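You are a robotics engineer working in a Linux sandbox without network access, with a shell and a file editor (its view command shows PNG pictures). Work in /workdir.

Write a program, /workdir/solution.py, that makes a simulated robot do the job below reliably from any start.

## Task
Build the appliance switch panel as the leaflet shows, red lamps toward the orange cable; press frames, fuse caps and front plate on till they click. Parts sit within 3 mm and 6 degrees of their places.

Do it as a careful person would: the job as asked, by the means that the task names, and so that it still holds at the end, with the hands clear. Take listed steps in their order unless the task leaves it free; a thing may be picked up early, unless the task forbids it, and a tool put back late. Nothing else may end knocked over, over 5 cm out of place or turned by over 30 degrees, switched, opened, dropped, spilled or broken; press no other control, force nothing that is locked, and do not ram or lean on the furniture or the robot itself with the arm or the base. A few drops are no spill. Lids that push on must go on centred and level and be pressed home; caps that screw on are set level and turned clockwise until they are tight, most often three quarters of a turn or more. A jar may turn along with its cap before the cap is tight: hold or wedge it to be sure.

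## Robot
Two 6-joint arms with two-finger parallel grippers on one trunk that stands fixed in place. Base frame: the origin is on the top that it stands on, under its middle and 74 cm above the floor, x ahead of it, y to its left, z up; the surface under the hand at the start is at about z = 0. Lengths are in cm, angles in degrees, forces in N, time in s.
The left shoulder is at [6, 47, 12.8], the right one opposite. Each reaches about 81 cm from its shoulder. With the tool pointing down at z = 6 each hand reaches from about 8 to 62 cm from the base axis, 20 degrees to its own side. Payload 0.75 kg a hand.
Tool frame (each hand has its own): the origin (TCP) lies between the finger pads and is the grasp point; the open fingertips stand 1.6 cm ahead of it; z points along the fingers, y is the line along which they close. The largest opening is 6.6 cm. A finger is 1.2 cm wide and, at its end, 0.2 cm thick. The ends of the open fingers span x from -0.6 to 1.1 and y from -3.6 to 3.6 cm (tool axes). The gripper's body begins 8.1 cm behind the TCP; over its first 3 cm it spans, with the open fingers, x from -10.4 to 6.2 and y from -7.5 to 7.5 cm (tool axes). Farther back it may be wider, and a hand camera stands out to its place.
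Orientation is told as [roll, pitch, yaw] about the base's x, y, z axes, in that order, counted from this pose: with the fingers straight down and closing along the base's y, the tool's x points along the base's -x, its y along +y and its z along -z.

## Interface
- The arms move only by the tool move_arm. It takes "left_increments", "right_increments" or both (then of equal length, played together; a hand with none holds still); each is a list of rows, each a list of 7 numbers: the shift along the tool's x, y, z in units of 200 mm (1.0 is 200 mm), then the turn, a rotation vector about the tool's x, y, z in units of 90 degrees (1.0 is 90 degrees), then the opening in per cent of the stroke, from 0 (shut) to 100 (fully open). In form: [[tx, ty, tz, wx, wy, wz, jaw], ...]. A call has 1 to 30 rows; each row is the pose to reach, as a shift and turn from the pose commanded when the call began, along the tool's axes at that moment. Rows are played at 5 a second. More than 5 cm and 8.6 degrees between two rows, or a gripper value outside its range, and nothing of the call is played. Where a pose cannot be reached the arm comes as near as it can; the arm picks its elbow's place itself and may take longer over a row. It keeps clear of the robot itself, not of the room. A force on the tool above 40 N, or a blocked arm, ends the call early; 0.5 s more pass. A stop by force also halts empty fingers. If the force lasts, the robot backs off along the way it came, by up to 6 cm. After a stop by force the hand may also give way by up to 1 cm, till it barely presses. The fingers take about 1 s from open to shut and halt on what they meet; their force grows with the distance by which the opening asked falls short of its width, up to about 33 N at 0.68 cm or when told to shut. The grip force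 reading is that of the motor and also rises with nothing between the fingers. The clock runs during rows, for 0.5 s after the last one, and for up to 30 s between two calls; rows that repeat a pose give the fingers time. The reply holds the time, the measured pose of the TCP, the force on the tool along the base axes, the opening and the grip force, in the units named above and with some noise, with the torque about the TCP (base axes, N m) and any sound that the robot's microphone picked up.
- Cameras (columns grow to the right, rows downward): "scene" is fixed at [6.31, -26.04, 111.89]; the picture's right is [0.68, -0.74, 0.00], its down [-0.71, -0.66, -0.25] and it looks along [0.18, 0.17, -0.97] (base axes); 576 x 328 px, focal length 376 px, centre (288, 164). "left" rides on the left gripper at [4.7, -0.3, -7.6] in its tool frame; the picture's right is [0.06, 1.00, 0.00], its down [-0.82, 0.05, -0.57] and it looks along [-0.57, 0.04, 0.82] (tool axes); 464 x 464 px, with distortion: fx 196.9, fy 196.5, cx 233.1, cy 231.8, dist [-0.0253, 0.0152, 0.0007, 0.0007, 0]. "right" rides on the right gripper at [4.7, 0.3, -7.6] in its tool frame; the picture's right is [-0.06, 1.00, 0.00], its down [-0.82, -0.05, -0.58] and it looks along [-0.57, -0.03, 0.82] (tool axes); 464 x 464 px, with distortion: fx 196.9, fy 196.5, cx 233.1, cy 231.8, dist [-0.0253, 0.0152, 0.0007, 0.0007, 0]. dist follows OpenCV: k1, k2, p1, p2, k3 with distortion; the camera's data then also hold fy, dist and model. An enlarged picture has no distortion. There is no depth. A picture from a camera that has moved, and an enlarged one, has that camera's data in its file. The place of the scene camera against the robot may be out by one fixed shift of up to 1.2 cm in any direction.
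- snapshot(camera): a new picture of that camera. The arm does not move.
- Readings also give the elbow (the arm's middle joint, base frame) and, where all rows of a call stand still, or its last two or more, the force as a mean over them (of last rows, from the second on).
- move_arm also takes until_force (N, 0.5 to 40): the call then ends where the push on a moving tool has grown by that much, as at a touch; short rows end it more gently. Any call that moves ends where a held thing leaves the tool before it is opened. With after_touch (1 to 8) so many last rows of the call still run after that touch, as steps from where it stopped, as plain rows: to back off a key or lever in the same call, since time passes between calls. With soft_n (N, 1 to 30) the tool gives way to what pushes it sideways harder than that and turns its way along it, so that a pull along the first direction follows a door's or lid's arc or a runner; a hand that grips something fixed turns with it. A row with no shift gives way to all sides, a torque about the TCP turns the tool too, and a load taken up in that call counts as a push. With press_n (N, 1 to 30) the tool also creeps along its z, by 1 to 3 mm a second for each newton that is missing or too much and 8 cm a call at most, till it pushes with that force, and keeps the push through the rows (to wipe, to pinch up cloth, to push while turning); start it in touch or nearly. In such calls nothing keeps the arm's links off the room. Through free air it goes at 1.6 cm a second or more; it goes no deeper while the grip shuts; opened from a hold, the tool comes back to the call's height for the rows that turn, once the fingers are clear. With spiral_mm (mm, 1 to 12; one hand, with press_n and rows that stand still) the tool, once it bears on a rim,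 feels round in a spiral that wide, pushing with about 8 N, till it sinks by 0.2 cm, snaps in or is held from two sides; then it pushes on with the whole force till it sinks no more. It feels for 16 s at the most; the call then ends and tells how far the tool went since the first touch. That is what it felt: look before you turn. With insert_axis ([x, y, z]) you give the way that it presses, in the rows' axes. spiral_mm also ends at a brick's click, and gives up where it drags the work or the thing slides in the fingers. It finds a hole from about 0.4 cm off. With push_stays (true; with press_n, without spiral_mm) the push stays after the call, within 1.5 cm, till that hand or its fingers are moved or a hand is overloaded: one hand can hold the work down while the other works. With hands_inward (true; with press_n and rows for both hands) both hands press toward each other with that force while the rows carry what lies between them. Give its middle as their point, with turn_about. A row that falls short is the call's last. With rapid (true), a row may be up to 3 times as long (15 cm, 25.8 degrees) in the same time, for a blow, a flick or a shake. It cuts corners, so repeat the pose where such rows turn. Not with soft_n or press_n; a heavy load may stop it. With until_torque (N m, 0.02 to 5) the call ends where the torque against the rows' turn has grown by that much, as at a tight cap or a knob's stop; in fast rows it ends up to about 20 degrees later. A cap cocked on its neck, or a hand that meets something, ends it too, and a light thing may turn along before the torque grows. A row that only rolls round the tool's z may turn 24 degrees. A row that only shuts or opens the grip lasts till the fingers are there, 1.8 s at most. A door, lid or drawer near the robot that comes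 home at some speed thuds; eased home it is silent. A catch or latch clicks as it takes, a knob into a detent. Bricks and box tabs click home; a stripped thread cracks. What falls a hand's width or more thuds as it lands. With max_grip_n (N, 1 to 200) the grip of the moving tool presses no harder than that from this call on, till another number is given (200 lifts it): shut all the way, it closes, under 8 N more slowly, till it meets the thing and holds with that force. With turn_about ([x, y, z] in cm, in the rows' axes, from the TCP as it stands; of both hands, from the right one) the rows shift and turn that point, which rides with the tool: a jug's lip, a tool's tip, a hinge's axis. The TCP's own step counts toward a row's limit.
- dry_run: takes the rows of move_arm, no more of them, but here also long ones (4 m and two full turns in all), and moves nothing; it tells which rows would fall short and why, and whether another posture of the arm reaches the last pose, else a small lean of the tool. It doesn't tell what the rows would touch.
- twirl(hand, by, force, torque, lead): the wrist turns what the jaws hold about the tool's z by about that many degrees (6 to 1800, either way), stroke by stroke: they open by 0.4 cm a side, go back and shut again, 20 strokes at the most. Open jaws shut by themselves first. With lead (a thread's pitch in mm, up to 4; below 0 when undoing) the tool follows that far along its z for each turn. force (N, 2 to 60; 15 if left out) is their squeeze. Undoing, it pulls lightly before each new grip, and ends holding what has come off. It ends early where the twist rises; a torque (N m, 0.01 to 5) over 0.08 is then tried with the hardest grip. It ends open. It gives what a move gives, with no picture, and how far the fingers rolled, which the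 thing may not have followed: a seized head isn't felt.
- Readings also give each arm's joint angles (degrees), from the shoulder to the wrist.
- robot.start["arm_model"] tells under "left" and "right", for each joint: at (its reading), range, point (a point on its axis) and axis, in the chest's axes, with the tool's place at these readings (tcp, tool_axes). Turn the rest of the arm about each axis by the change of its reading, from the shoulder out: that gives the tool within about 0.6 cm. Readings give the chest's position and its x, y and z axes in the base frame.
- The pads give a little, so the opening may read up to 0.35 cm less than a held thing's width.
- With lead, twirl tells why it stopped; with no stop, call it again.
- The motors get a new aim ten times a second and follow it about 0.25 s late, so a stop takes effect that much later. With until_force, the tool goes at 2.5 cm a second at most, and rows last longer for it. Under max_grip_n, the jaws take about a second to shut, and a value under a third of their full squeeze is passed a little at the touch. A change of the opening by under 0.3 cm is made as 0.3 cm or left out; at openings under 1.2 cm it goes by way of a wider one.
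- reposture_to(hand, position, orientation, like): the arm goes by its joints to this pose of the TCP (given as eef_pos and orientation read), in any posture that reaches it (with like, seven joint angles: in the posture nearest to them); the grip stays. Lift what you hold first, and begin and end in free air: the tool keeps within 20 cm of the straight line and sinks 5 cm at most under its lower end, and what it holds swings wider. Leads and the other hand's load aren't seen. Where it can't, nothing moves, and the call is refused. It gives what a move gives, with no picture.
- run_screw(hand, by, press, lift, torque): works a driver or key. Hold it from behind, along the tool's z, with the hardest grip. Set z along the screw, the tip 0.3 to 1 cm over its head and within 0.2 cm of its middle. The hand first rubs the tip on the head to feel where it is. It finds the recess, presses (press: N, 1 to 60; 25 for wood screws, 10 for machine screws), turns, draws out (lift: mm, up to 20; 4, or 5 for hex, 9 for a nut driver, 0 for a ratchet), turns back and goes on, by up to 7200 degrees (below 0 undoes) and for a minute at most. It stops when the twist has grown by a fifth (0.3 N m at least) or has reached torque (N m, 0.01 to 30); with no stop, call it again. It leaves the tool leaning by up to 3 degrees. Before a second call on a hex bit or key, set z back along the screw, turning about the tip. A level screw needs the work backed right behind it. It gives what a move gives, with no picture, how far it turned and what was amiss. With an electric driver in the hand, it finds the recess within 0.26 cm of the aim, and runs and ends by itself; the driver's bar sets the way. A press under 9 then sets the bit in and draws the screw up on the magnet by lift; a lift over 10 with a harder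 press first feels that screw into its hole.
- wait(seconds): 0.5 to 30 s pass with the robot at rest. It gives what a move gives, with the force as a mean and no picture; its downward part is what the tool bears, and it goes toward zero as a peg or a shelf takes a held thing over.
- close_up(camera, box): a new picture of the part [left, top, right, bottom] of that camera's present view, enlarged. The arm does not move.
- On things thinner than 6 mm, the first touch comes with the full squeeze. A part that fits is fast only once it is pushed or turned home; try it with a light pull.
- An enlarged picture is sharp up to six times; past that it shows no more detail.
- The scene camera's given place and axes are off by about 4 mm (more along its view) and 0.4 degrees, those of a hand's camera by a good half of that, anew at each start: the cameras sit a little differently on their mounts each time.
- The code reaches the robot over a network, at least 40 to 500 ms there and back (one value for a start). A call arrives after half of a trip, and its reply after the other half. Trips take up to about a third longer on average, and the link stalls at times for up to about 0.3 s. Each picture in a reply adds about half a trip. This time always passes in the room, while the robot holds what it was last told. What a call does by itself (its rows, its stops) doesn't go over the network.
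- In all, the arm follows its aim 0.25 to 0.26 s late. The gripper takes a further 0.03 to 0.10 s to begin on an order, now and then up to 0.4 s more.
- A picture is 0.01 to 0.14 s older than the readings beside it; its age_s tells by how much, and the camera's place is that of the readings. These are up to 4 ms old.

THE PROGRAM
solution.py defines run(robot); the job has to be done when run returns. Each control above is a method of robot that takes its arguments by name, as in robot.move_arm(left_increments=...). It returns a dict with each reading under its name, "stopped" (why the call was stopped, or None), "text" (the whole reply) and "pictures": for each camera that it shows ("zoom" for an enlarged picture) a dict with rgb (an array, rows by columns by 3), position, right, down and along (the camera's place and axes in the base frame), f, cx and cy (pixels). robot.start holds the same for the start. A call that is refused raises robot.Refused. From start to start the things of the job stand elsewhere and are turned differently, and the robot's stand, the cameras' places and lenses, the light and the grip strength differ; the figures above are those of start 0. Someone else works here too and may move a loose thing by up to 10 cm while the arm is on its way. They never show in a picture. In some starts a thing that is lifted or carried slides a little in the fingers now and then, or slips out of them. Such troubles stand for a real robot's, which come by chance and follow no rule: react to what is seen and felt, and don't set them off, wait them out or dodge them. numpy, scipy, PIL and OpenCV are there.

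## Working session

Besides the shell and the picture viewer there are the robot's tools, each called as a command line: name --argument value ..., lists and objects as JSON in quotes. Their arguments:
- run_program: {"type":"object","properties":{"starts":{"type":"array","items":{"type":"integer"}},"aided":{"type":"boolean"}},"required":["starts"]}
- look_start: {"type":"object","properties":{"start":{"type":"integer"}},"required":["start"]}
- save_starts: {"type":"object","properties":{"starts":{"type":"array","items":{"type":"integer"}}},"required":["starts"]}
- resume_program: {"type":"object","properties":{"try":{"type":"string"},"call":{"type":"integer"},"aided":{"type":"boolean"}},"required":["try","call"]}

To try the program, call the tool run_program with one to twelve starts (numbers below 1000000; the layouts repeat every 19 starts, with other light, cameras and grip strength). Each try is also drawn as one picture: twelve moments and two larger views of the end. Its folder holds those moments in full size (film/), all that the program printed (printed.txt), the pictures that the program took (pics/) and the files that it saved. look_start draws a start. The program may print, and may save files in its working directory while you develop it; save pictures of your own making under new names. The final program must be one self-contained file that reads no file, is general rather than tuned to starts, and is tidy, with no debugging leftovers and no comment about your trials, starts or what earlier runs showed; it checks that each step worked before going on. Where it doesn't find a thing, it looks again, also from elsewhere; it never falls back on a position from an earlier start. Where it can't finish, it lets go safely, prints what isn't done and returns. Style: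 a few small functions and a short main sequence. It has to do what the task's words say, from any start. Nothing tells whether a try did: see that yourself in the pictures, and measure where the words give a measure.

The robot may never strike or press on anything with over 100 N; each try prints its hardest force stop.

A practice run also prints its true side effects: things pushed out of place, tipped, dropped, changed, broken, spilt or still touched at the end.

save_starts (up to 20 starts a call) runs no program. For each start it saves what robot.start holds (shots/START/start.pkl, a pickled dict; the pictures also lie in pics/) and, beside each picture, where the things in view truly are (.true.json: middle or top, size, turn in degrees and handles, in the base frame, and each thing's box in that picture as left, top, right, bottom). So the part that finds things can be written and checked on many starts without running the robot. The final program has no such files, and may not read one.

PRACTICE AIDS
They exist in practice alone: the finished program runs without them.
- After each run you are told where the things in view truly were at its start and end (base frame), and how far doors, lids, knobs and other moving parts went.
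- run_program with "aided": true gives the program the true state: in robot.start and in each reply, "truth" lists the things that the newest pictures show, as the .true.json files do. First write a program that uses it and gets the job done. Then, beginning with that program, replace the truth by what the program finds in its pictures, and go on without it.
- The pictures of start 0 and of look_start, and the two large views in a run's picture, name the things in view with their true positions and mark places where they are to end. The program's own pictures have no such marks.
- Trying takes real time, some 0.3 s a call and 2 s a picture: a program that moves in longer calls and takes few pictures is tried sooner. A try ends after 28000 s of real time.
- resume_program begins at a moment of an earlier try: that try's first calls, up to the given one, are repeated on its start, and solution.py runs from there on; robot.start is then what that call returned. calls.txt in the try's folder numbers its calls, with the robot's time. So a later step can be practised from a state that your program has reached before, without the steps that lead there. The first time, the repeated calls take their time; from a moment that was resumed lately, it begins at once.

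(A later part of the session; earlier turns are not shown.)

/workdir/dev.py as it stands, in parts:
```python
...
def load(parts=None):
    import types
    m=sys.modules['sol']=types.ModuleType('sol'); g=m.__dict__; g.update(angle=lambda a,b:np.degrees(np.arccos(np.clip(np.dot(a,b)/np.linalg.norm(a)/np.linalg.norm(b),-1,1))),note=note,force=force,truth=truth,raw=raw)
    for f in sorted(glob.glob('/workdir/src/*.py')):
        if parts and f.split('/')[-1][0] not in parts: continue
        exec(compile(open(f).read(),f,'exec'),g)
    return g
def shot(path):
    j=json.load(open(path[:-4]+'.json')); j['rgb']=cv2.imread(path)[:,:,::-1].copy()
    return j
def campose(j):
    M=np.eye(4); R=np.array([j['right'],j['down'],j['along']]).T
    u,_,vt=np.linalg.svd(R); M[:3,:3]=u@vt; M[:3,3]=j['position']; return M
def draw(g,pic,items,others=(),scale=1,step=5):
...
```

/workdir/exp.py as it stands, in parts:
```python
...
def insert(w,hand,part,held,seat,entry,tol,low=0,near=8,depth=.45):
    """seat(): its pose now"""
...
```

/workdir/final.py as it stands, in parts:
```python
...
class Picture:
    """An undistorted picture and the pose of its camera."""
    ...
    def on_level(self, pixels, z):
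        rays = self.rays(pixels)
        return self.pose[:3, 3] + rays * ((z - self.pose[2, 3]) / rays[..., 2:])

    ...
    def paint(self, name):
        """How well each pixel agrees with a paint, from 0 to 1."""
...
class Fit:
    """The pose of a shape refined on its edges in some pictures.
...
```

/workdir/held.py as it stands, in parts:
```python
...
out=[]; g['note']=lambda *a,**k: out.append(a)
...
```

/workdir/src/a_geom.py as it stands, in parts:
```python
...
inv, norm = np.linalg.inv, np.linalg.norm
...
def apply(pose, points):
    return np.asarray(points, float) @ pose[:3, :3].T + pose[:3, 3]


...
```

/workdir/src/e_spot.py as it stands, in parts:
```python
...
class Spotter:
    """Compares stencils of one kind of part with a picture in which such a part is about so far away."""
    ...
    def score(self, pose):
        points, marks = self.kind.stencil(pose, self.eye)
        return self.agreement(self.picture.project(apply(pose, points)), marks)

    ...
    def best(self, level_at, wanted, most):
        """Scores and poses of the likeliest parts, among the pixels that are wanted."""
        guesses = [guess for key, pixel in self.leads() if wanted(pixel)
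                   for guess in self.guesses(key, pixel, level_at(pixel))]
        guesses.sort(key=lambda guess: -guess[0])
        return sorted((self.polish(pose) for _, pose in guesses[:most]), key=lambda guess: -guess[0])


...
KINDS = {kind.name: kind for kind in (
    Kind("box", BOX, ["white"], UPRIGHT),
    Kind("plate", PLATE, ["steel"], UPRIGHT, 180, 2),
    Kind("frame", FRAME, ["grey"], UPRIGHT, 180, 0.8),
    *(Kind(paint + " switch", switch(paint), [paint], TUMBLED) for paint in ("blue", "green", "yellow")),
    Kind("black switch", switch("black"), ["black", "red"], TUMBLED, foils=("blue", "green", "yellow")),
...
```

```bash
cd /workdir; cp final.py old/final_029.py; ls runs/029_start48 runs/029_start48/pics | head -30; ls runs/029_start48/pics | wc -l; tail -5 runs/029_start48/calls.txt
```

```text
runs/029_start48:
calls.txt
film
film.png
pics
printed.txt
solution.py

runs/029_start48/pics:
000_left.json
000_left.png
000_right.json
000_right.png
000_scene.json
000_scene.png
004_zoom.json
004_zoom.png
008_zoom.json
008_zoom.png
011_zoom.json
011_zoom.png
013_zoom.json
013_zoom.png
016_zoom.json
016_zoom.png
019_zoom.json
019_zoom.png
020_zoom.json
020_zoom.png
024_zoom.json
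526
704 1218.2 s close_up
705 1220.3 s move_arm
706 1221.6 s wait
707 1222.6 s reposture_to
708 1225.2 s move_arm
```

View /workdir/runs/029_start48/film.png

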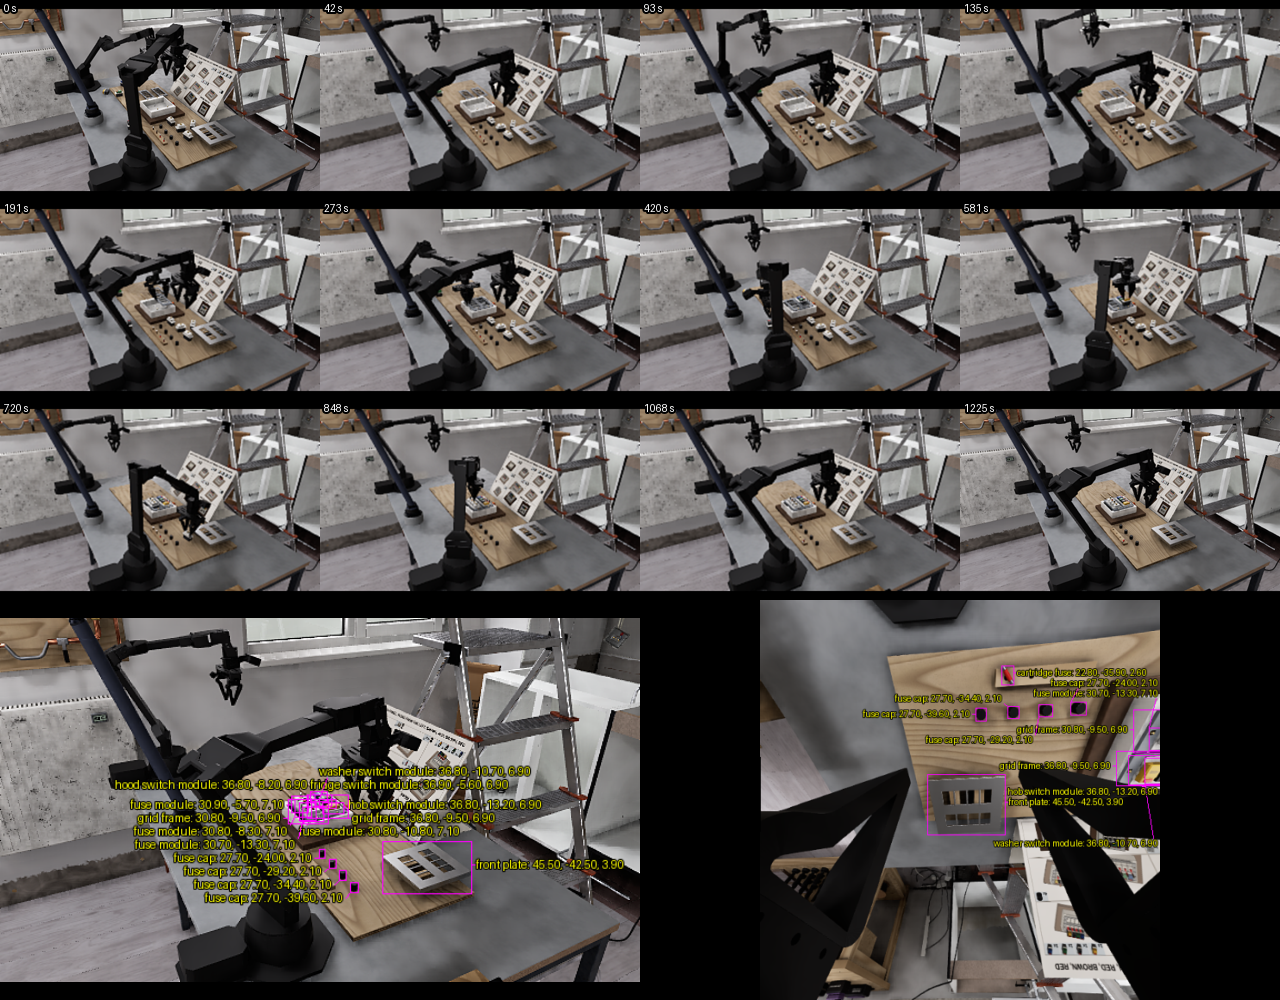

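```bash
cd /workdir; cat > pm.py <<'EOF'
"""dev: montage of a run's own pictures: pm.py RUN cols size first last | n,n,n"""
import sys,glob,cv2,numpy as np
run,cols,size=sys.argv[1],int(sys.argv[2]),int(sys.argv[3])
fs=sorted(glob.glob(f'/workdir/runs/{run}/pics/*_zoom.png'))
num=lambda f:int(f.split('/')[-1].split('_')[0])
if ',' in sys.argv[4]: want=[int(x) for x in sys.argv[4].split(',') if x]; fs=[f for f in fs if num(f) in want]
else: fs=[f for f in fs if int(sys.argv[4])<=num(f)<=int(sys.argv[5])]
ims=[]
for f in fs:
    im=cv2.resize(cv2.imread(f),(size,size),interpolation=cv2.INTER_AREA); cv2.putText(im,str(num(f)),(3,14),0,.5,(0,255,255),1); ims.append(im)
while len(ims)%cols: ims.append(np.zeros_like(ims[0]))
cv2.imwrite('/workdir/pics/m.png',np.vstack([np.hstack(ims[i:i+cols]) for i in range(0,len(ims),cols)])); print(len(fs))
EOF
awk '{printf "%s:%s:%s ", $1,int($2),substr($4,1,2)}' runs/029_start48/calls.txt | cut -c1-20000 | tr ' ' '\n' | sed -n '545,708p' | tr '\n' ' '; python3 pm.py 029_start48 8 160 560 660
```

```text
545:903:cl 546:903:cl 547:905:mo 548:906:mo 549:908:mo 550:909:mo 551:911:mo 552:928:mo 553:928:cl 554:928:cl 555:930:mo 556:932:wa 557:933:re 558:933:cl 559:933:cl 560:935:mo 561:937:mo 562:938:mo 563:940:mo 564:941:mo 565:958:mo 566:958:cl 567:959:cl 568:961:mo 569:962:wa 570:963:re 571:965:mo 572:966:wa 573:967:re 574:972:mo 575:974:mo 576:974:cl 577:976:mo 578:977:mo 579:979:mo 580:981:mo 581:985:mo 582:986:cl 583:987:mo 584:989:wa 585:990:re 586:993:mo 587:993:cl 588:996:mo 589:997:cl 590:1000:mo 591:1000:cl 592:1003:mo 593:1003:cl 594:1008:mo 595:1008:cl 596:1011:mo 597:1011:cl 598:1016:mo 599:1016:cl 600:1020:mo 601:1021:cl 602:1024:mo 603:1024:cl 604:1027:mo 605:1027:cl 606:1032:mo 607:1036:mo 608:1036:cl 609:1039:mo 610:1039:cl 611:1042:mo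 612:1043:cl 613:1046:mo 614:1046:cl 615:1050:mo 616:1050:cl 617:1053:mo 618:1053:cl 619:1057:mo 620:1057:cl 621:1060:mo 622:1060:cl 623:1064:mo 624:1064:cl 625:1067:mo 626:1070:mo 627:1070:cl 628:1073:mo 629:1073:cl 630:1076:mo 631:1077:cl 632:1080:mo 633:1080:cl 634:1085:mo 635:1085:cl 636:1088:mo 637:1088:cl 638:1092:mo 639:1093:cl 640:1097:mo 641:1098:cl 642:1101:mo 643:1101:cl 644:1104:mo 645:1104:cl 646:1109:mo 647:1113:mo 648:1113:cl 649:1116:mo 650:1116:cl 651:1119:mo 652:1120:cl 653:1123:mo 654:1124:cl 655:1127:mo 656:1127:cl 657:1130:mo 658:1130:cl 659:1134:mo 660:1134:cl 661:1137:mo 662:1137:cl 663:1141:mo 664:1141:cl 665:1144:mo 666:1147:mo 667:1147:cl 668:1150:mo 669:1150:cl 670:1153:mo 671:1154:cl 672:1157:mo 673:1157:cl 674:1161:mo 675:1162:cl 676:1165:mo 677:1165:cl 678:1169:mo 679:1170:cl 680:1174:mo 681:1175:cl 682:1178:mo 683:1178:cl 684:1181:mo 685:1181:cl 686:1186:mo 687:1190:mo 688:1190:cl 689:1193:mo 690:1193:cl 691:1196:mo 692:1197:cl 693:1200:mo 694:1200:cl 695:1203:mo 696:1204:cl 697:1207:mo 698:1207:cl 699:1210:mo 700:1211:cl 701:1214:mo 702:1214:cl 703:1218:mo 704:1218:cl 705:1220:mo 706:1221:wa 707:1222:re 708:1225:mo 31
```

View /workdir/pics/m.png

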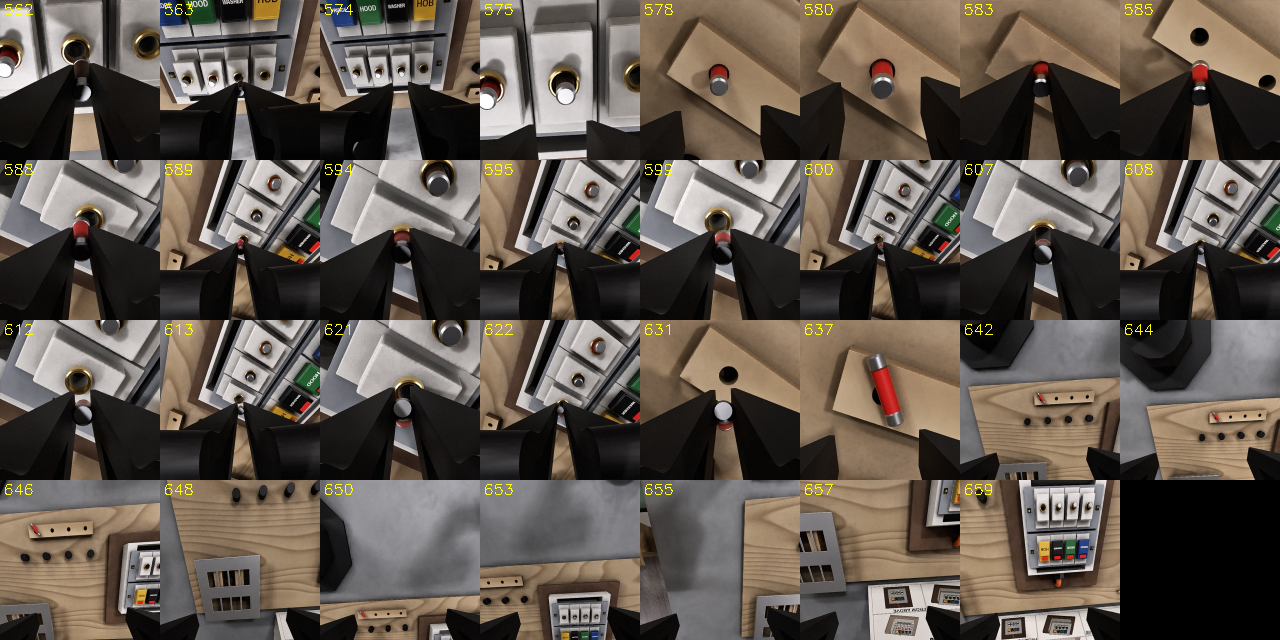

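```bash
cd /workdir; ls runs/029_start49/pics | grep zoom.png | tail -90 | cut -c1-3 | tr '\n' ' '; python3 pm.py 029_start49 8 160 500 600; cp pics/m.png pics/m2.png; python3 pm.py 029_start46 8 160 170 310
```

```text
466 467 471 472 483 484 486 487 489 490 496 498 501 504 506 508 512 514 517 519 522 525 527 530 533 535 536 538 541 544 547 549 553 555 559 560 570 571 575 576 591 592 595 597 600 602 605 606 617 618 622 624 626 629 632 634 636 639 641 645 647 650 653 655 658 660 662 664 667 671 674 676 679 682 684 686 689 691 695 697 700 703 705 708 710 712 714 715 718 721 33
47
```

View /workdir/pics/m2.png

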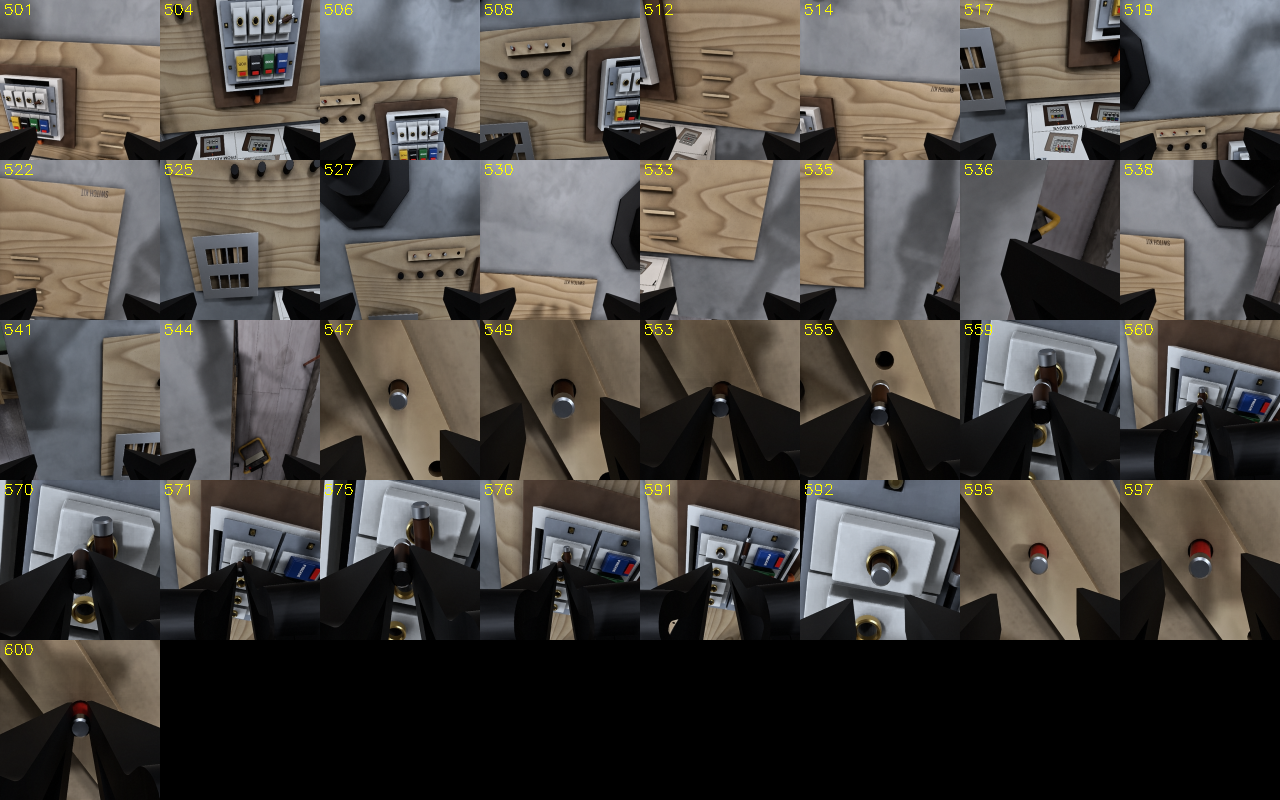

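View /workdir/pics/m.png

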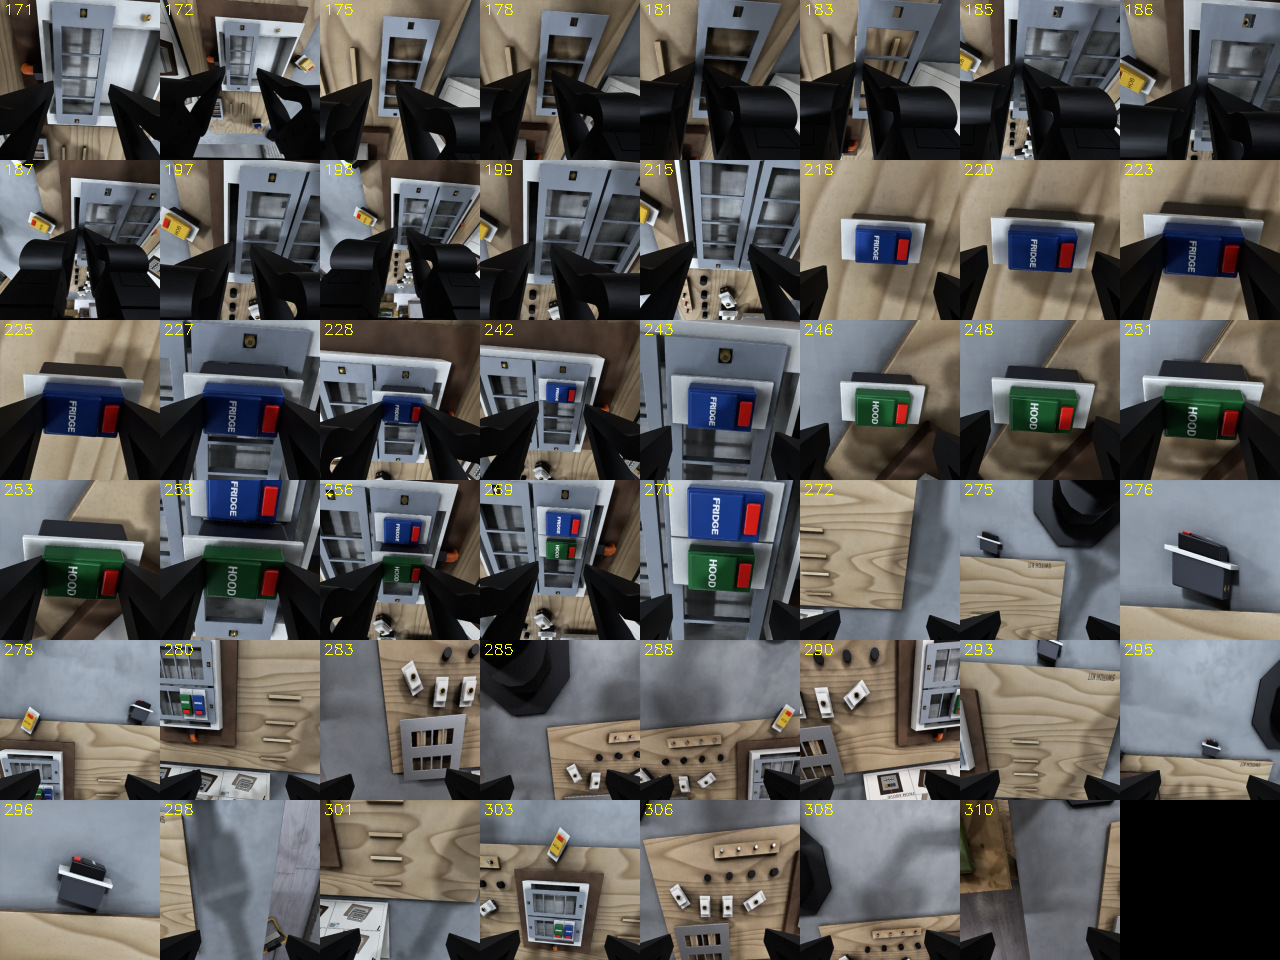

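```bash
cd /workdir; python3 pm.py 029_start49 5 256 455 498; cp pics/m.png pics/m2.png; python3 pm.py 029_start48 4 320 583,585,588,594,599,607,612,621; awk '{printf "%s:%s:%s ", $1,int($2),substr($4,1,2)}' runs/029_start49/calls.txt | tr ' ' '\n' | sed -n '425,470p' | tr '\n' ' '
```

```text
15
8
425:597:cl 426:599:mo 427:600:mo 428:601:mo 429:602:mo 430:604:mo 431:605:mo 432:607:mo 433:608:mo 434:609:wa 435:610:re 436:610:cl 437:611:cl 438:615:mo 439:615:cl 440:616:cl 441:620:mo 442:620:cl 443:621:cl 444:622:mo 445:623:wa 446:624:re 447:628:mo 448:628:cl 449:631:mo 450:631:cl 451:635:mo 452:639:mo 453:639:cl 454:643:mo 455:647:mo 456:647:cl 457:650:mo 458:650:cl 459:653:mo 460:653:cl 461:655:mo 462:659:mo 463:659:cl 464:662:mo 465:662:cl 466:666:mo 467:670:mo 468:670:cl 469:674:mo 470:674:cl 
```

View /workdir/pics/m2.png

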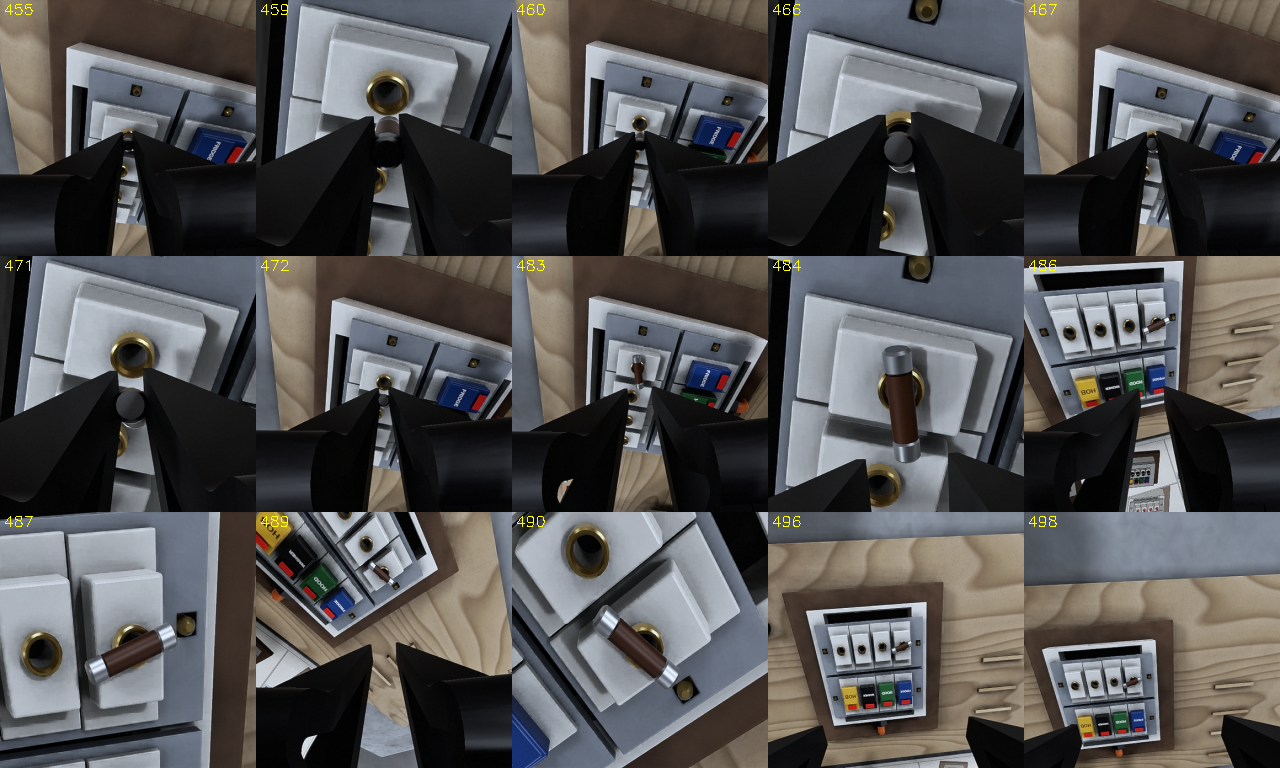

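View /workdir/pics/m.png

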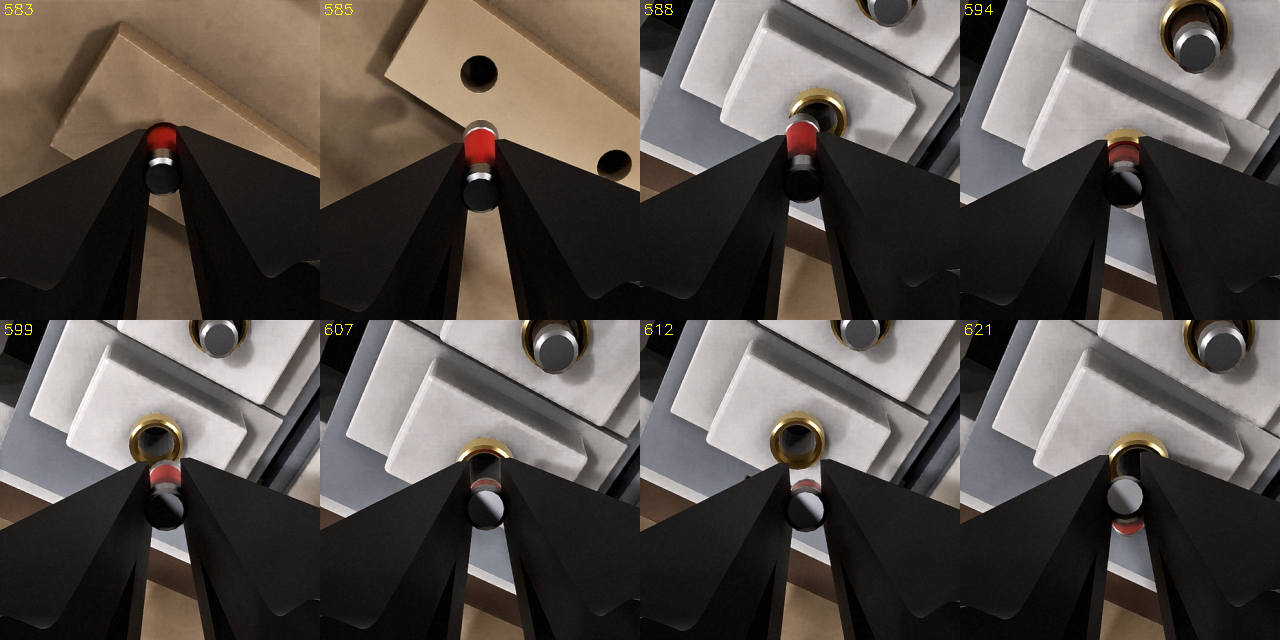

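```bash
cd /workdir; for r in runs/027_*; do awk -v r=${r#runs/027_start} '/^PLAN/{f=($0~/ fuse at/); if(f){printf "\n%s %s %s tilt %s:", r,$2,$(NF-8),$(NF-7)}} f&&/^(over|peck|down|felt|seen)/{gsub(/\[|\]/,""); printf " %s(%.2f %.2f %.2f)", $1,$2,$3,$4} f&&/spiral/{printf " SP"}' $r/log.txt; done | cut -c1-220; grep -m3 'PLAN.*fuse at' runs/027_start20/log.txt
```

```text
19 brown right tilt 0: over(0.02 -0.04 1.94) peck(-0.05 -0.02 0.83) down(-0.01 0.06 -0.08)
19 red right tilt 0:
19 red right tilt 0: over(-0.03 0.05 1.86) peck(0.01 -0.00 0.97) down(-0.04 -0.08 -0.09)
19 brown right tilt 0: over(-0.01 0.07 1.97) peck(-0.12 -0.03 0.98) down(0.04 0.21 0.95) SP felt(-0.02 0.65 0.50)
19 brown right tilt 0:
20 brown right tilt -12: over(0.02 -0.00 1.86) peck(0.09 0.26 1.49) SP felt(0.08 0.30 -0.11)
20 red right tilt -12:
20 red right tilt -12: over(0.03 0.02 1.86) peck(0.01 -0.02 0.88) down(0.08 -0.09 -0.02)
20 brown right tilt -6: over(-0.02 -0.04 1.96) peck(0.15 0.22 1.31) down(-0.02 -0.07 -0.08)
20 red right tilt 0: over(0.01 -0.04 1.96) peck(0.05 0.18 1.36) SP felt(0.09 -0.22 -0.36)
21 brown right tilt -12: over(0.07 0.04 1.99) peck(0.09 0.05 0.87) down(0.06 -0.05 -0.10)
21 red right tilt -12:
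21 red right tilt -12: over(0.02 -0.01 1.82) peck(0.10 0.20 1.68) SP felt(-0.02 0.08 -0.10)
21 brown right tilt -6: over(-0.05 0.06 1.81) peck(0.02 -0.07 0.81) down(-0.03 -0.02 0.17)
21 red right tilt -6: over(0.01 0.03 1.86) peck(0.05 -0.01 0.95) down(0.07 -0.05 0.31)
22 brown right tilt -12: over(-0.04 -0.03 1.88) peck(0.05 -0.05 1.28) down(0.08 0.05 -0.05)
22 red right tilt -12:
22 red right tilt -12: over(0.01 0.04 1.91) peck(0.02 0.03 1.36) SP felt(0.24 0.44 -0.36)
22 brown right tilt -6: over(-0.07 -0.02 1.86) peck(0.07 -0.02 0.97) down(0.00 -0.06 -0.07)
22 red right tilt -6: over(0.04 -0.03 1.86) peck(0.04 -0.19 0.49) down(0.06 0.03 0.27)
23 brown left tilt -12: over(-0.06 0.03 2.05) peck(0.05 -0.05 0.90) down(-0.03 -0.04 0.09)
23 red right tilt -18:
23 red right tilt -18: over(-0.04 -0.01 1.99) peck(0.02 0.07 1.36) SP felt(0.06 0.24 -0.26)
23 brown right tilt -18: over(0.05 -0.03 1.95) peck(0.01 -0.01 1.29) down(0.04 -0.07 -0.18)
23 red right tilt -12: over(0.05 -0.01 1.99) peck(0.03 0.22 1.30) down(0.06 0.25 1.29) SP felt(0.13 0.29 -0.31)
25 brown left tilt -12: over(-0.03 -0.02 2.05) peck(0.02 0.07 0.91) down(0.09 0.07 0.21)
25 red right tilt -18:
25 red right tilt -18: over(0.05 0.03 1.77) peck(0.01 0.09 1.09) down(-0.01 -0.05 -0.20)
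25 brown right tilt -12: over(-0.04 0.04 1.85) peck(-0.03 0.08 1.28) down(0.01 -0.06 -0.23)
25 red right tilt -12: over(0.01 0.04 1.97) peck(-0.00 -0.05 0.97) down(0.03 -0.10 0.12)
27 brown right tilt -18: over(-0.03 -0.02 1.88) peck(0.08 0.27 1.61) SP felt(0.15 0.12 -0.15)
27 red right tilt -12:
27 red right tilt -12: over(-0.01 -0.03 1.81) peck(-0.01 0.06 1.21) down(0.03 0.08 1.25) SP felt(0.22 0.22 -0.29)
27 brown right tilt -6: over(-0.00 0.00 1.83) peck(-0.08 -0.01 1.07) down(0.02 0.12 1.08) SP felt(0.26 0.35 -0.34)
27 red right tilt -6: over(0.02 0.04 1.97) peck(-0.03 -0.04 1.17) down(-0.02 0.16 0.62) SP felt(0.05 0.06 -0.24)
30 brown right tilt 0: over(0.01 0.03 1.83) peck(-0.03 0.06 1.03) down(-0.09 -0.02 0.11)
30 red right tilt 0:
30 red right tilt 0: over(-0.03 -0.06 1.82) peck(-0.07 -0.00 0.82) down(0.01 -0.01 0.06)
30 brown right tilt 0: over(-0.07 -0.03 1.93) peck(0.06 -0.02 0.86) down(-0.01 -0.10 0.02)
30 red right tilt 0: over(0.04 0.03 2.00) peck(-0.00 -0.10 0.61) down(-0.01 -0.04 0.10)
33 brown right tilt -12: over(0.01 -0.02 1.81) peck(-0.01 0.03 1.18) down(-0.01 -0.08 0.05)
33 red right tilt -12:
33 red right tilt -12: over(-0.05 -0.04 1.80) peck(-0.00 0.09 1.08) down(-0.02 -0.12 0.14)
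33 brown right tilt -6: over(-0.04 -0.14 1.86) peck(-0.01 0.00 1.13) down(0.00 -0.07 -0.03)
33 red right tilt 0: over(0.10 0.15 1.76) peck(-0.03 0.06 0.91) down(-0.11 0.07 0.05)
35 brown right tilt -12: over(0.03 -0.01 1.94) peck(0.10 0.19 1.35) SP felt(0.25 0.42 -0.07)
35 red right tilt -12:
35 red right tilt -12: over(0.05 -0.13 1.88) peck(-0.05 0.01 1.28) down(0.02 -0.06 0.07)
35 brown right tilt -6: over(0.00 -0.06 1.87) peck(0.02 0.13 1.23) down(0.03 -0.06 -0.12)
35 red right tilt -6: over(0.05 0.01 1.88) peck(-0.07 -0.12 0.71) down(0.04 0.03 0.39)
36 brown right tilt 0: over(-0.07 0.01 1.92) peck(0.01 0.01 1.08) down(0.12 0.17 1.04) SP felt(0.04 -0.00 -0.59)
36 red right tilt 0:
36 red right tilt 0: over(-0.06 -0.00 1.83) peck(-0.01 0.04 0.98) down(0.02 -0.07 0.12)
36 brown right tilt 0: over(-0.02 -0.00 1.91) peck(-0.06 -0.10 0.75) down(-0.06 -0.11 -0.13)
36 red right tilt 0: over(0.02 -0.03 1.96) peck(-0.10 -0.05 0.79) down(-0.05 -0.02 0.11)
37 brown right tilt 0: over(0.04 0.03 1.85) peck(-0.01 0.08 1.03) down(-0.05 -0.01 0.19)
37 red right tilt 0:
37 red right tilt 0: over(0.04 -0.01 1.92) peck(-0.02 -0.02 0.87) down(-0.01 -0.08 0.03)
37 brown right tilt 0: over(-0.04 0.00 1.89) peck(-0.03 -0.12 0.74) down(-0.10 0.07 0.19)
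37 red right tilt 0: over(0.03 -0.02 1.91) peck(-0.01 -0.02 0.91) down(-0.02 0.07 0.07)
PLAN brown fuse at x -3, y 3.81 in the box [ 22.87 -15.36   3.15] right -12 0.6 1.63 True [-3.    3.81  0.9 ]
PLAN red fuse at x -3, y 1.27 in the box [ 22.88 -18.96   3.14] right -12 0.6 1.3 True [-3.    1.27  0.9 ]
PLAN red fuse at x -3, y 1.27 in the box [ 22.9  -22.4    3.16] right -12 0.6 1.31 True [-3.    1.27  0.9 ]
```

```bash
cd /workdir; cat > /tmp/r46.py <<'EOF'
import sys; sys.path.insert(0,'/workdir')
from dev import *
g=load(); globals().update({k:v for k,v in g.items() if k[0]!='_'})
ims=[]
for n in (276,296):
    j=shot(f'/workdir/runs/029_start46/pics/{n}_zoom.png'); p=Picture(j,campose(j)); kind=KINDS['black switch']
    mid=p.on_level(p.size/2,1.2); sp=Spotter(p,kind,norm(mid-p.pose[:3,3]))
    res=[]
    for s,pose in sp.best(lambda px:0,lambda px:True,6):
        fit=Fit([p],kind.shape,pose,(),(.6,.6,.6,6,6,6),.15*kind.radius)
        print(n,round(s,2),apply(fit.pose,kind.middle),fit.pose[:3,2],round(sp.score(fit.pose),2),round(fit.share,2)); res.append((fit.share,fit.pose))
    ims.append(draw(g,p,[(kind.shape,max(res,key=lambda r:r[0])[1])])); ims.append(cv2.cvtColor((p.paint('black')*255).astype(np.uint8),cv2.COLOR_GRAY2BGR))
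    print(p.rgb[250,200],p.rgb[150,250],p.rgb[50,50])
cv2.imwrite('/workdir/pics/m.png',np.hstack([cv2.resize(i,(320,320)) for i in ims]))
EOF
python3 /tmp/r46.py
```

```text
276 0.48 [16.11 26.24  0.95] [-0.96  0.27  0.  ] 0.48 0.59
276 0.41 [15.28 26.36  1.64] [ 0.96 -0.28  0.02] 0.37 0.35
276 0.4 [15.28 26.35  1.61] [ 0.96 -0.28  0.01] 0.36 0.35
276 0.39 [18.18 26.8   2.35] [-0.02 -0.97  0.24] 0.38 0.25
276 0.39 [14.88 27.35  2.13] [-0.02 -0.02  1.  ] 0.31 0.25
276 0.38 [18.19 26.78  2.03] [-0.03 -0.82  0.57] 0.37 0.17
[0.23 0.25 0.29] [0.47 0.51 0.56] [0.58 0.62 0.67]
296 0.64 [15.87 25.47  1.24] [-0.96  0.27  0.05] 0.6 0.57
296 0.48 [14.57 25.84  1.48] [-0.14 -0.01  0.99] 0.5 0.32
296 0.46 [14.55 25.82  1.25] [-0.03 -0.01  1.  ] 0.38 0.23
296 0.4 [15.21 24.55  1.94] [-0.94  0.29  0.17] 0.37 0.22
296 0.35 [15.41 26.12  0.86] [ 0.96 -0.26  0.13] 0.35 0.29
296 0.35 [15.41 26.15  1.06] [ 0.95 -0.27  0.14] 0.35 0.41
[0.23 0.25 0.29] [0.49 0.53 0.58] [0.59 0.63 0.68]
```

View /workdir/pics/m.png

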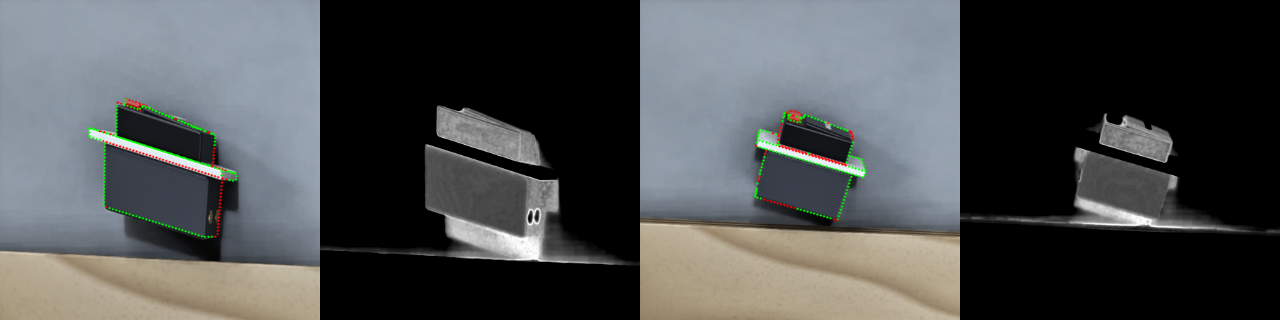

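```bash
cd /workdir; cat /tmp/r1.py; echo ----; cat /tmp/r2.py; echo ----; cat /tmp/t3.py; echo ----; cat held.py; echo ---; cat nv.py; cat > /tmp/wb.py <<'EOF'
import cv2,glob,numpy as np
np.set_printoptions(precision=2,suppress=True)
for r in sorted(glob.glob('/workdir/runs/029_*')):
    fs=sorted(glob.glob(r+'/pics/*_zoom.png')); out=[]
    for f in (fs[1],fs[2],fs[3],fs[7],fs[8],fs[9]):
        im=cv2.imread(f)[:,:,::-1].reshape(-1,3)/255.; s=im.min(1); m=(s>np.percentile(s,88))&(im.max(1)<.99)
        c=np.median(im[m],0); out.append(f'{c[1]:.2f} {np.log(c[0]/c[1]):+.2f} {np.log(c[2]/c[1]):+.2f}')
    print(r[-2:],' | '.join(out))
EOF
python3 /tmp/wb.py
```

```text
import sys; sys.path.insert(0,'/workdir')
from dev import *
import re
g=load(); globals().update({k:v for k,v in g.items() if k[0]!='_'}); cv2.setNumThreads(1)
g['note']=lambda *a,**k: out.append(a)
class R: start={}; Refused=Exception
class FH:
    def __init__(s,p,k): s.p,s.k=p,k; s.opening,s.pose=k['fingers']
    def look(s,*a): return s.p
    def fingers(s): o,P=s.k['fingers']; return placed(fingers(o-.1)+knuckles(o),P)
n=0
for run in sorted(glob.glob('runs/026*')):
    w=None; first=True
    for l in open(run+'/log.txt'):
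        m=re.match(r'saved (s\d+)',l)
        if m: w,_=restore(g,R,f'{run}/{m[1]}.pkl'); w.failures=[]
        if l.startswith('PLAN'): first=True
        m=re.match(r'recognise ([a-z ]+) \[(.*)\] (\S+) (\S+) (\S+) (\S+) #(\d+)',l)
        if m and w:
            q=(float(m[5])+float(m[6]))/2; n+=1
            if m[1]=='plate' or q<.5 or n%25==0:
                p,k=getnote(g,run,int(m[7])); out=[]; kind=KINDS[m[1]]
                part=min((x for x in w.parts if x.kind.family==kind.family),key=lambda x:norm(x.pose[:3,3]-k['guess'][:3,3]))
                t=time.time(); pose,Q,_=w.recognise(FH(p,k),kind,k['guess'],[part],1.0 if first else .3)
                print(run[14:],m[7],m[1],'1st' if first else '2nd',m[5],m[6],'->',out[0][5],f'Q {Q:.2f}',(apply(pose,kind.middle)-apply(k['guess'],kind.middle)),f'{time.time()-t:.1f}s')
            first=False
----
exec(open('/tmp/r1.py').read().split('n=0\n')[0])
import collections; D=collections.defaultdict(list); n=0
for run in sorted(glob.glob('runs/027*')):
    w=None
    for l in open(run+'/log.txt'):
        m=re.match(r'saved (s\d+)',l)
        if m: w,_=restore(g,R,f'{run}/{m[1]}.pkl')
        m=re.match(r'recognise (cap|racked fuse) \[(.*)\] (\S+) (\S+) (\S+) (\S+) #(\d+)',l)
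        if m and float(m[6])>.4:
            n+=1
            if n%3: continue
            p,k=getnote(g,run,int(m[7])); out=[]; kind=KINDS[m[1]]
            W=w or restore(g,R,f'{run}/s0.pkl')[0]
            part=min((x for x in W.parts if x.kind.family==kind.family),key=lambda x:norm(x.pose[:3,3]-k['guess'][:3,3]))
            pose,Q,_=W.recognise(FH(p,k),kind,k['guess'],[part],1.0)
            D[m[1],w is None].append([float(m[5]),float(m[6]),*map(float,out[0][5].split()),k['found'][2,3],pose[2,3]])
        m=re.match(r'seated (cap|fuse) ([\d.]+) \[(.*?)\] ([\d.]+) \[(.*?)\] (AWAY)? #(\d+)',l)
        if m and not m[6]:
            p,k=getnote(g,run,int(m[7])); P=k['found']@inv(twist(np.array([float(x) for x in m[3].split()])))
            f=Fit([p],KINDS[m[1]].shape,P,placed(HOLDER,P@shift(z=-3.63 if m[1]=='cap' else -2.45))+placed(fingers(k['fingers'][0]),k['fingers'][1]),(.1,.1,.1,1.5,1.5,1.5),.2)
            D['seated',m[1]].append([float(m[2]),f.share,*untwist(inv(P)@f.pose)[:3]])
for k,v in D.items(): print(k,len(v),np.median(v,0),np.min(v,0))
----
import sys; sys.path.insert(0,'/workdir')
from dev import *
g=load(); globals().update({k:v for k,v in g.items() if k[0]!='_'})
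from fake import Fake
import os; os.chdir('/tmp')
for run,k in (('026_start2',3),('026_start10',5),('026_start15',4)):
    w,_=restore(g,Fake(1),f'/workdir/runs/{run}/s{k}.pkl')
    for p in w.parts: p.tries=[]
    part=[p for p in w.parts if LEAFLET[k].fits(p)][0]
    if '15' in run: part.pose=shift(7,29.6,0)@turn(z=-25)
    print(run,part.middle)
    for _ in range(4):
        t=time.time(); m=Planner(w,part).best(LEAFLET[k])
        print('  ',m and (m.hand.name,m.grip.yaw,m.grip.tilt,m.grip.width,round(m.cost,1),m.target[:3,3],m.target[:3,2],(part.pose@m.grip.pose)[:3,2]),round(time.time()-t,1))
        if not m or m.final: break
        part.pose=m.target
----
"""dev: refit the in-hand pictures with the present Load.measure; compare with where the part went in"""
import sys; sys.path.insert(0,'/workdir')
from dev import *
import re
g=load(); globals().update({k:v for k,v in g.items() if k[0]!='_'}); cv2.setNumThreads(1)
out=[]; g['note']=lambda *a,**k: out.append(a)
def seqs(pat,kinds):
    for run in sorted(glob.glob('runs/'+pat)):
        cur=None
        for l in open(run+'/log.txt'):
            if l.startswith('PLAN'):
                if cur and cur['n']: yield cur
                cur=dict(run=run,n=[],end=None,first=None,plan=l) if any(k+' at' in l for k in kinds) else None
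            if not cur: continue
            if l.startswith('held') and cur['end'] is None: cur['n'].append(int(l.split('#')[1]))
            if l.startswith(('down','felt')): cur['end']=np.array([float(x) for x in l.split('[')[1].split(']')[0].split()]); cur['first']=l[:4]
        if cur and cur['n']: yield cur
class FH:
    def look(s,point,radius):
        x,y,z=apply(inv(s.p.pose),point); half=np.clip(FOCAL*radius*norm([x,y,z])/z**2,39,230); f=FOCAL*232/half
        k=f/s.p.f
        if k>.97: return s.p
        return Picture(dict(rgb=(255*cv2.resize(s.p.rgb,None,fx=k,fy=k,interpolation=cv2.INTER_AREA)).astype(np.uint8),f=s.p.f*k,cx=s.p.centre[0]*k,cy=s.p.centre[1]*k),s.p.pose)
    def fingers(s): return placed(fingers(s.opening-.1)+knuckles(s.opening),s.pose)
def replay(c):
    h=FH(); L=Load.__new__(Load); L.hand=h; rows=[]
    for i,n in enumerate(c['n']):
        h.p,k=getnote(g,c['run'],n); h.opening,h.pose=k['fingers']
        if i==0: L.pose=inv(h.pose)@k['before']; P0=L.pose
        L.part=Part(KINDS[k['kind']],None); out.clear()
        L.measure(True) if i==0 else L.measure()
        rows.append((n,out[0][1],'L' if out[0][5] else ' ',(L.pose[:3,3]-P0[:3,3]),untwist(L.pose@inv(P0))[4]))
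    err=None if c['end'] is None else h.pose[:3,:3].T@(c['end']*[1,1,0]+((h.pose@L.pose)[:3,3]-k['found'][:3,3])*[1,1,0])
    return rows,err,c['end'][2]+(h.pose@L.pose)[2,3]-k['found'][2,3] if err is not None else None
if __name__=='__main__':
    E=[];nl=0;S=[]
    for c in seqs(sys.argv[1],sys.argv[2].split(',')):
        rows,err,z=replay(c); nl+=sum(r[2]=='L' for r in rows); S+=[r[1] for r in rows]
        if err is not None: E.append([*err[:2],z])
        if len(sys.argv)>3 and (sys.argv[3]=='all' or any(r[2]=='L' for r in rows) or (err is not None and norm(err)>.25)): print(c['run'][14:],' | '.join(f'#{n} {s:.2f}{l}{d[0]:+.2f} {d[1]:+.2f} {d[2]:+.2f} {t:+.0f}' for n,s,l,d,t in rows),c['first'],err)
    E=np.array(E); print(len(E),'loose',nl,'share',np.percentile(S,[2,10,50]),'median',np.median(E,0),'mad',np.median(np.abs(E-np.median(E,0)),0),'p90',np.percentile(np.abs(E),90,axis=0))
---
"""dev: python3 nv.py run cols scale n1 n2 ... -> pics/m.png"""
import sys; sys.path.insert(0,'/workdir')
from dev import *
from mont import mont
g=load(); globals().update(g)
run=glob.glob('runs/'+sys.argv[1])[0]; ims=[]
for a in sys.argv[4:]:
    r=run
    if ':' in a: r,a=a.split(':'); r=glob.glob('runs/'+r)[0]
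    p,k=getnote(g,r,int(a))
    oth=placed(fingers(k['fingers'][0]),k['fingers'][1]) if 'fingers' in k else []
    items=[(KINDS[k['kind']].shape,k['found'])] if 'found' in k else []
    items+=[(KINDS[n].shape,P) for n,P in k.get('items',[])]
    im=draw(g,p,items,oth,step=8); cv2.putText(im,a,(3,20),0,.7,(0,255,255),2); ims.append(im)
mont(ims,'pics/m.png',int(sys.argv[2]),float(sys.argv[3]))
38 0.76 +0.02 -0.01 | 0.72 +0.02 -0.01 | 0.74 +0.02 -0.01 | 0.77 +0.05 -0.03 | 0.80 +0.05 -0.02 | 0.76 +0.05 -0.03
39 0.74 +0.01 +0.01 | 0.82 +0.01 +0.01 | 0.82 +0.01 +0.01 | 0.76 -0.01 +0.02 | 0.72 -0.01 +0.03 | 0.73 -0.01 +0.02
40 0.75 -0.02 +0.02 | 0.84 -0.02 +0.02 | 0.80 -0.02 +0.01 | 0.85 +0.00 -0.01 | 0.86 -0.00 +0.00 | 0.85 -0.00 +0.00
41 0.79 +0.00 +0.00 | 0.78 -0.01 +0.00 | 0.79 +0.00 +0.00 | 0.82 +0.04 -0.03 | 0.73 +0.03 -0.03 | 0.81 +0.03 -0.02
42 0.76 +0.08 -0.05 | 0.71 +0.08 -0.05 | 0.74 +0.08 -0.05 | 0.80 +0.08 -0.05 | 0.76 +0.07 -0.05 | 0.85 +0.03 -0.03
43 0.85 +0.01 -0.01 | 0.80 +0.01 -0.00 | 0.74 +0.01 -0.01 | 0.77 +0.00 -0.02 | 0.81 -0.01 -0.00 | 0.80 -0.00 -0.01
44 0.78 +0.04 -0.02 | 0.78 +0.03 -0.01 | 0.78 +0.03 -0.01 | 0.81 +0.00 -0.00 | 0.73 -0.01 +0.00 | 0.77 +0.00 +0.00
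45 0.72 +0.00 +0.00 | 0.77 -0.01 +0.00 | 0.74 -0.01 +0.00 | 0.86 +0.02 -0.02 | 0.86 +0.01 -0.01 | 0.88 +0.02 -0.01
46 0.88 -0.04 +0.03 | 0.83 -0.04 +0.03 | 0.80 -0.04 +0.03 | 0.85 +0.01 -0.00 | 0.78 +0.01 +0.01 | 0.83 +0.00 +0.00
47 0.88 +0.03 -0.01 | 0.74 +0.03 -0.01 | 0.82 +0.02 -0.01 | 0.96 +0.01 +0.01 | 0.88 +0.00 +0.01 | 0.99 +0.00 +0.00
48 0.78 +0.02 -0.04 | 0.83 +0.01 -0.04 | 0.80 +0.02 -0.03 | 0.85 +0.03 -0.01 | 0.79 +0.03 -0.00 | 0.81 +0.02 -0.01
49 0.82 +0.01 +0.00 | 0.82 +0.01 +0.00 | 0.92 +0.01 +0.00 | 0.76 -0.04 +0.05 | 0.80 -0.05 +0.05 | 0.76 -0.04 +0.05
```

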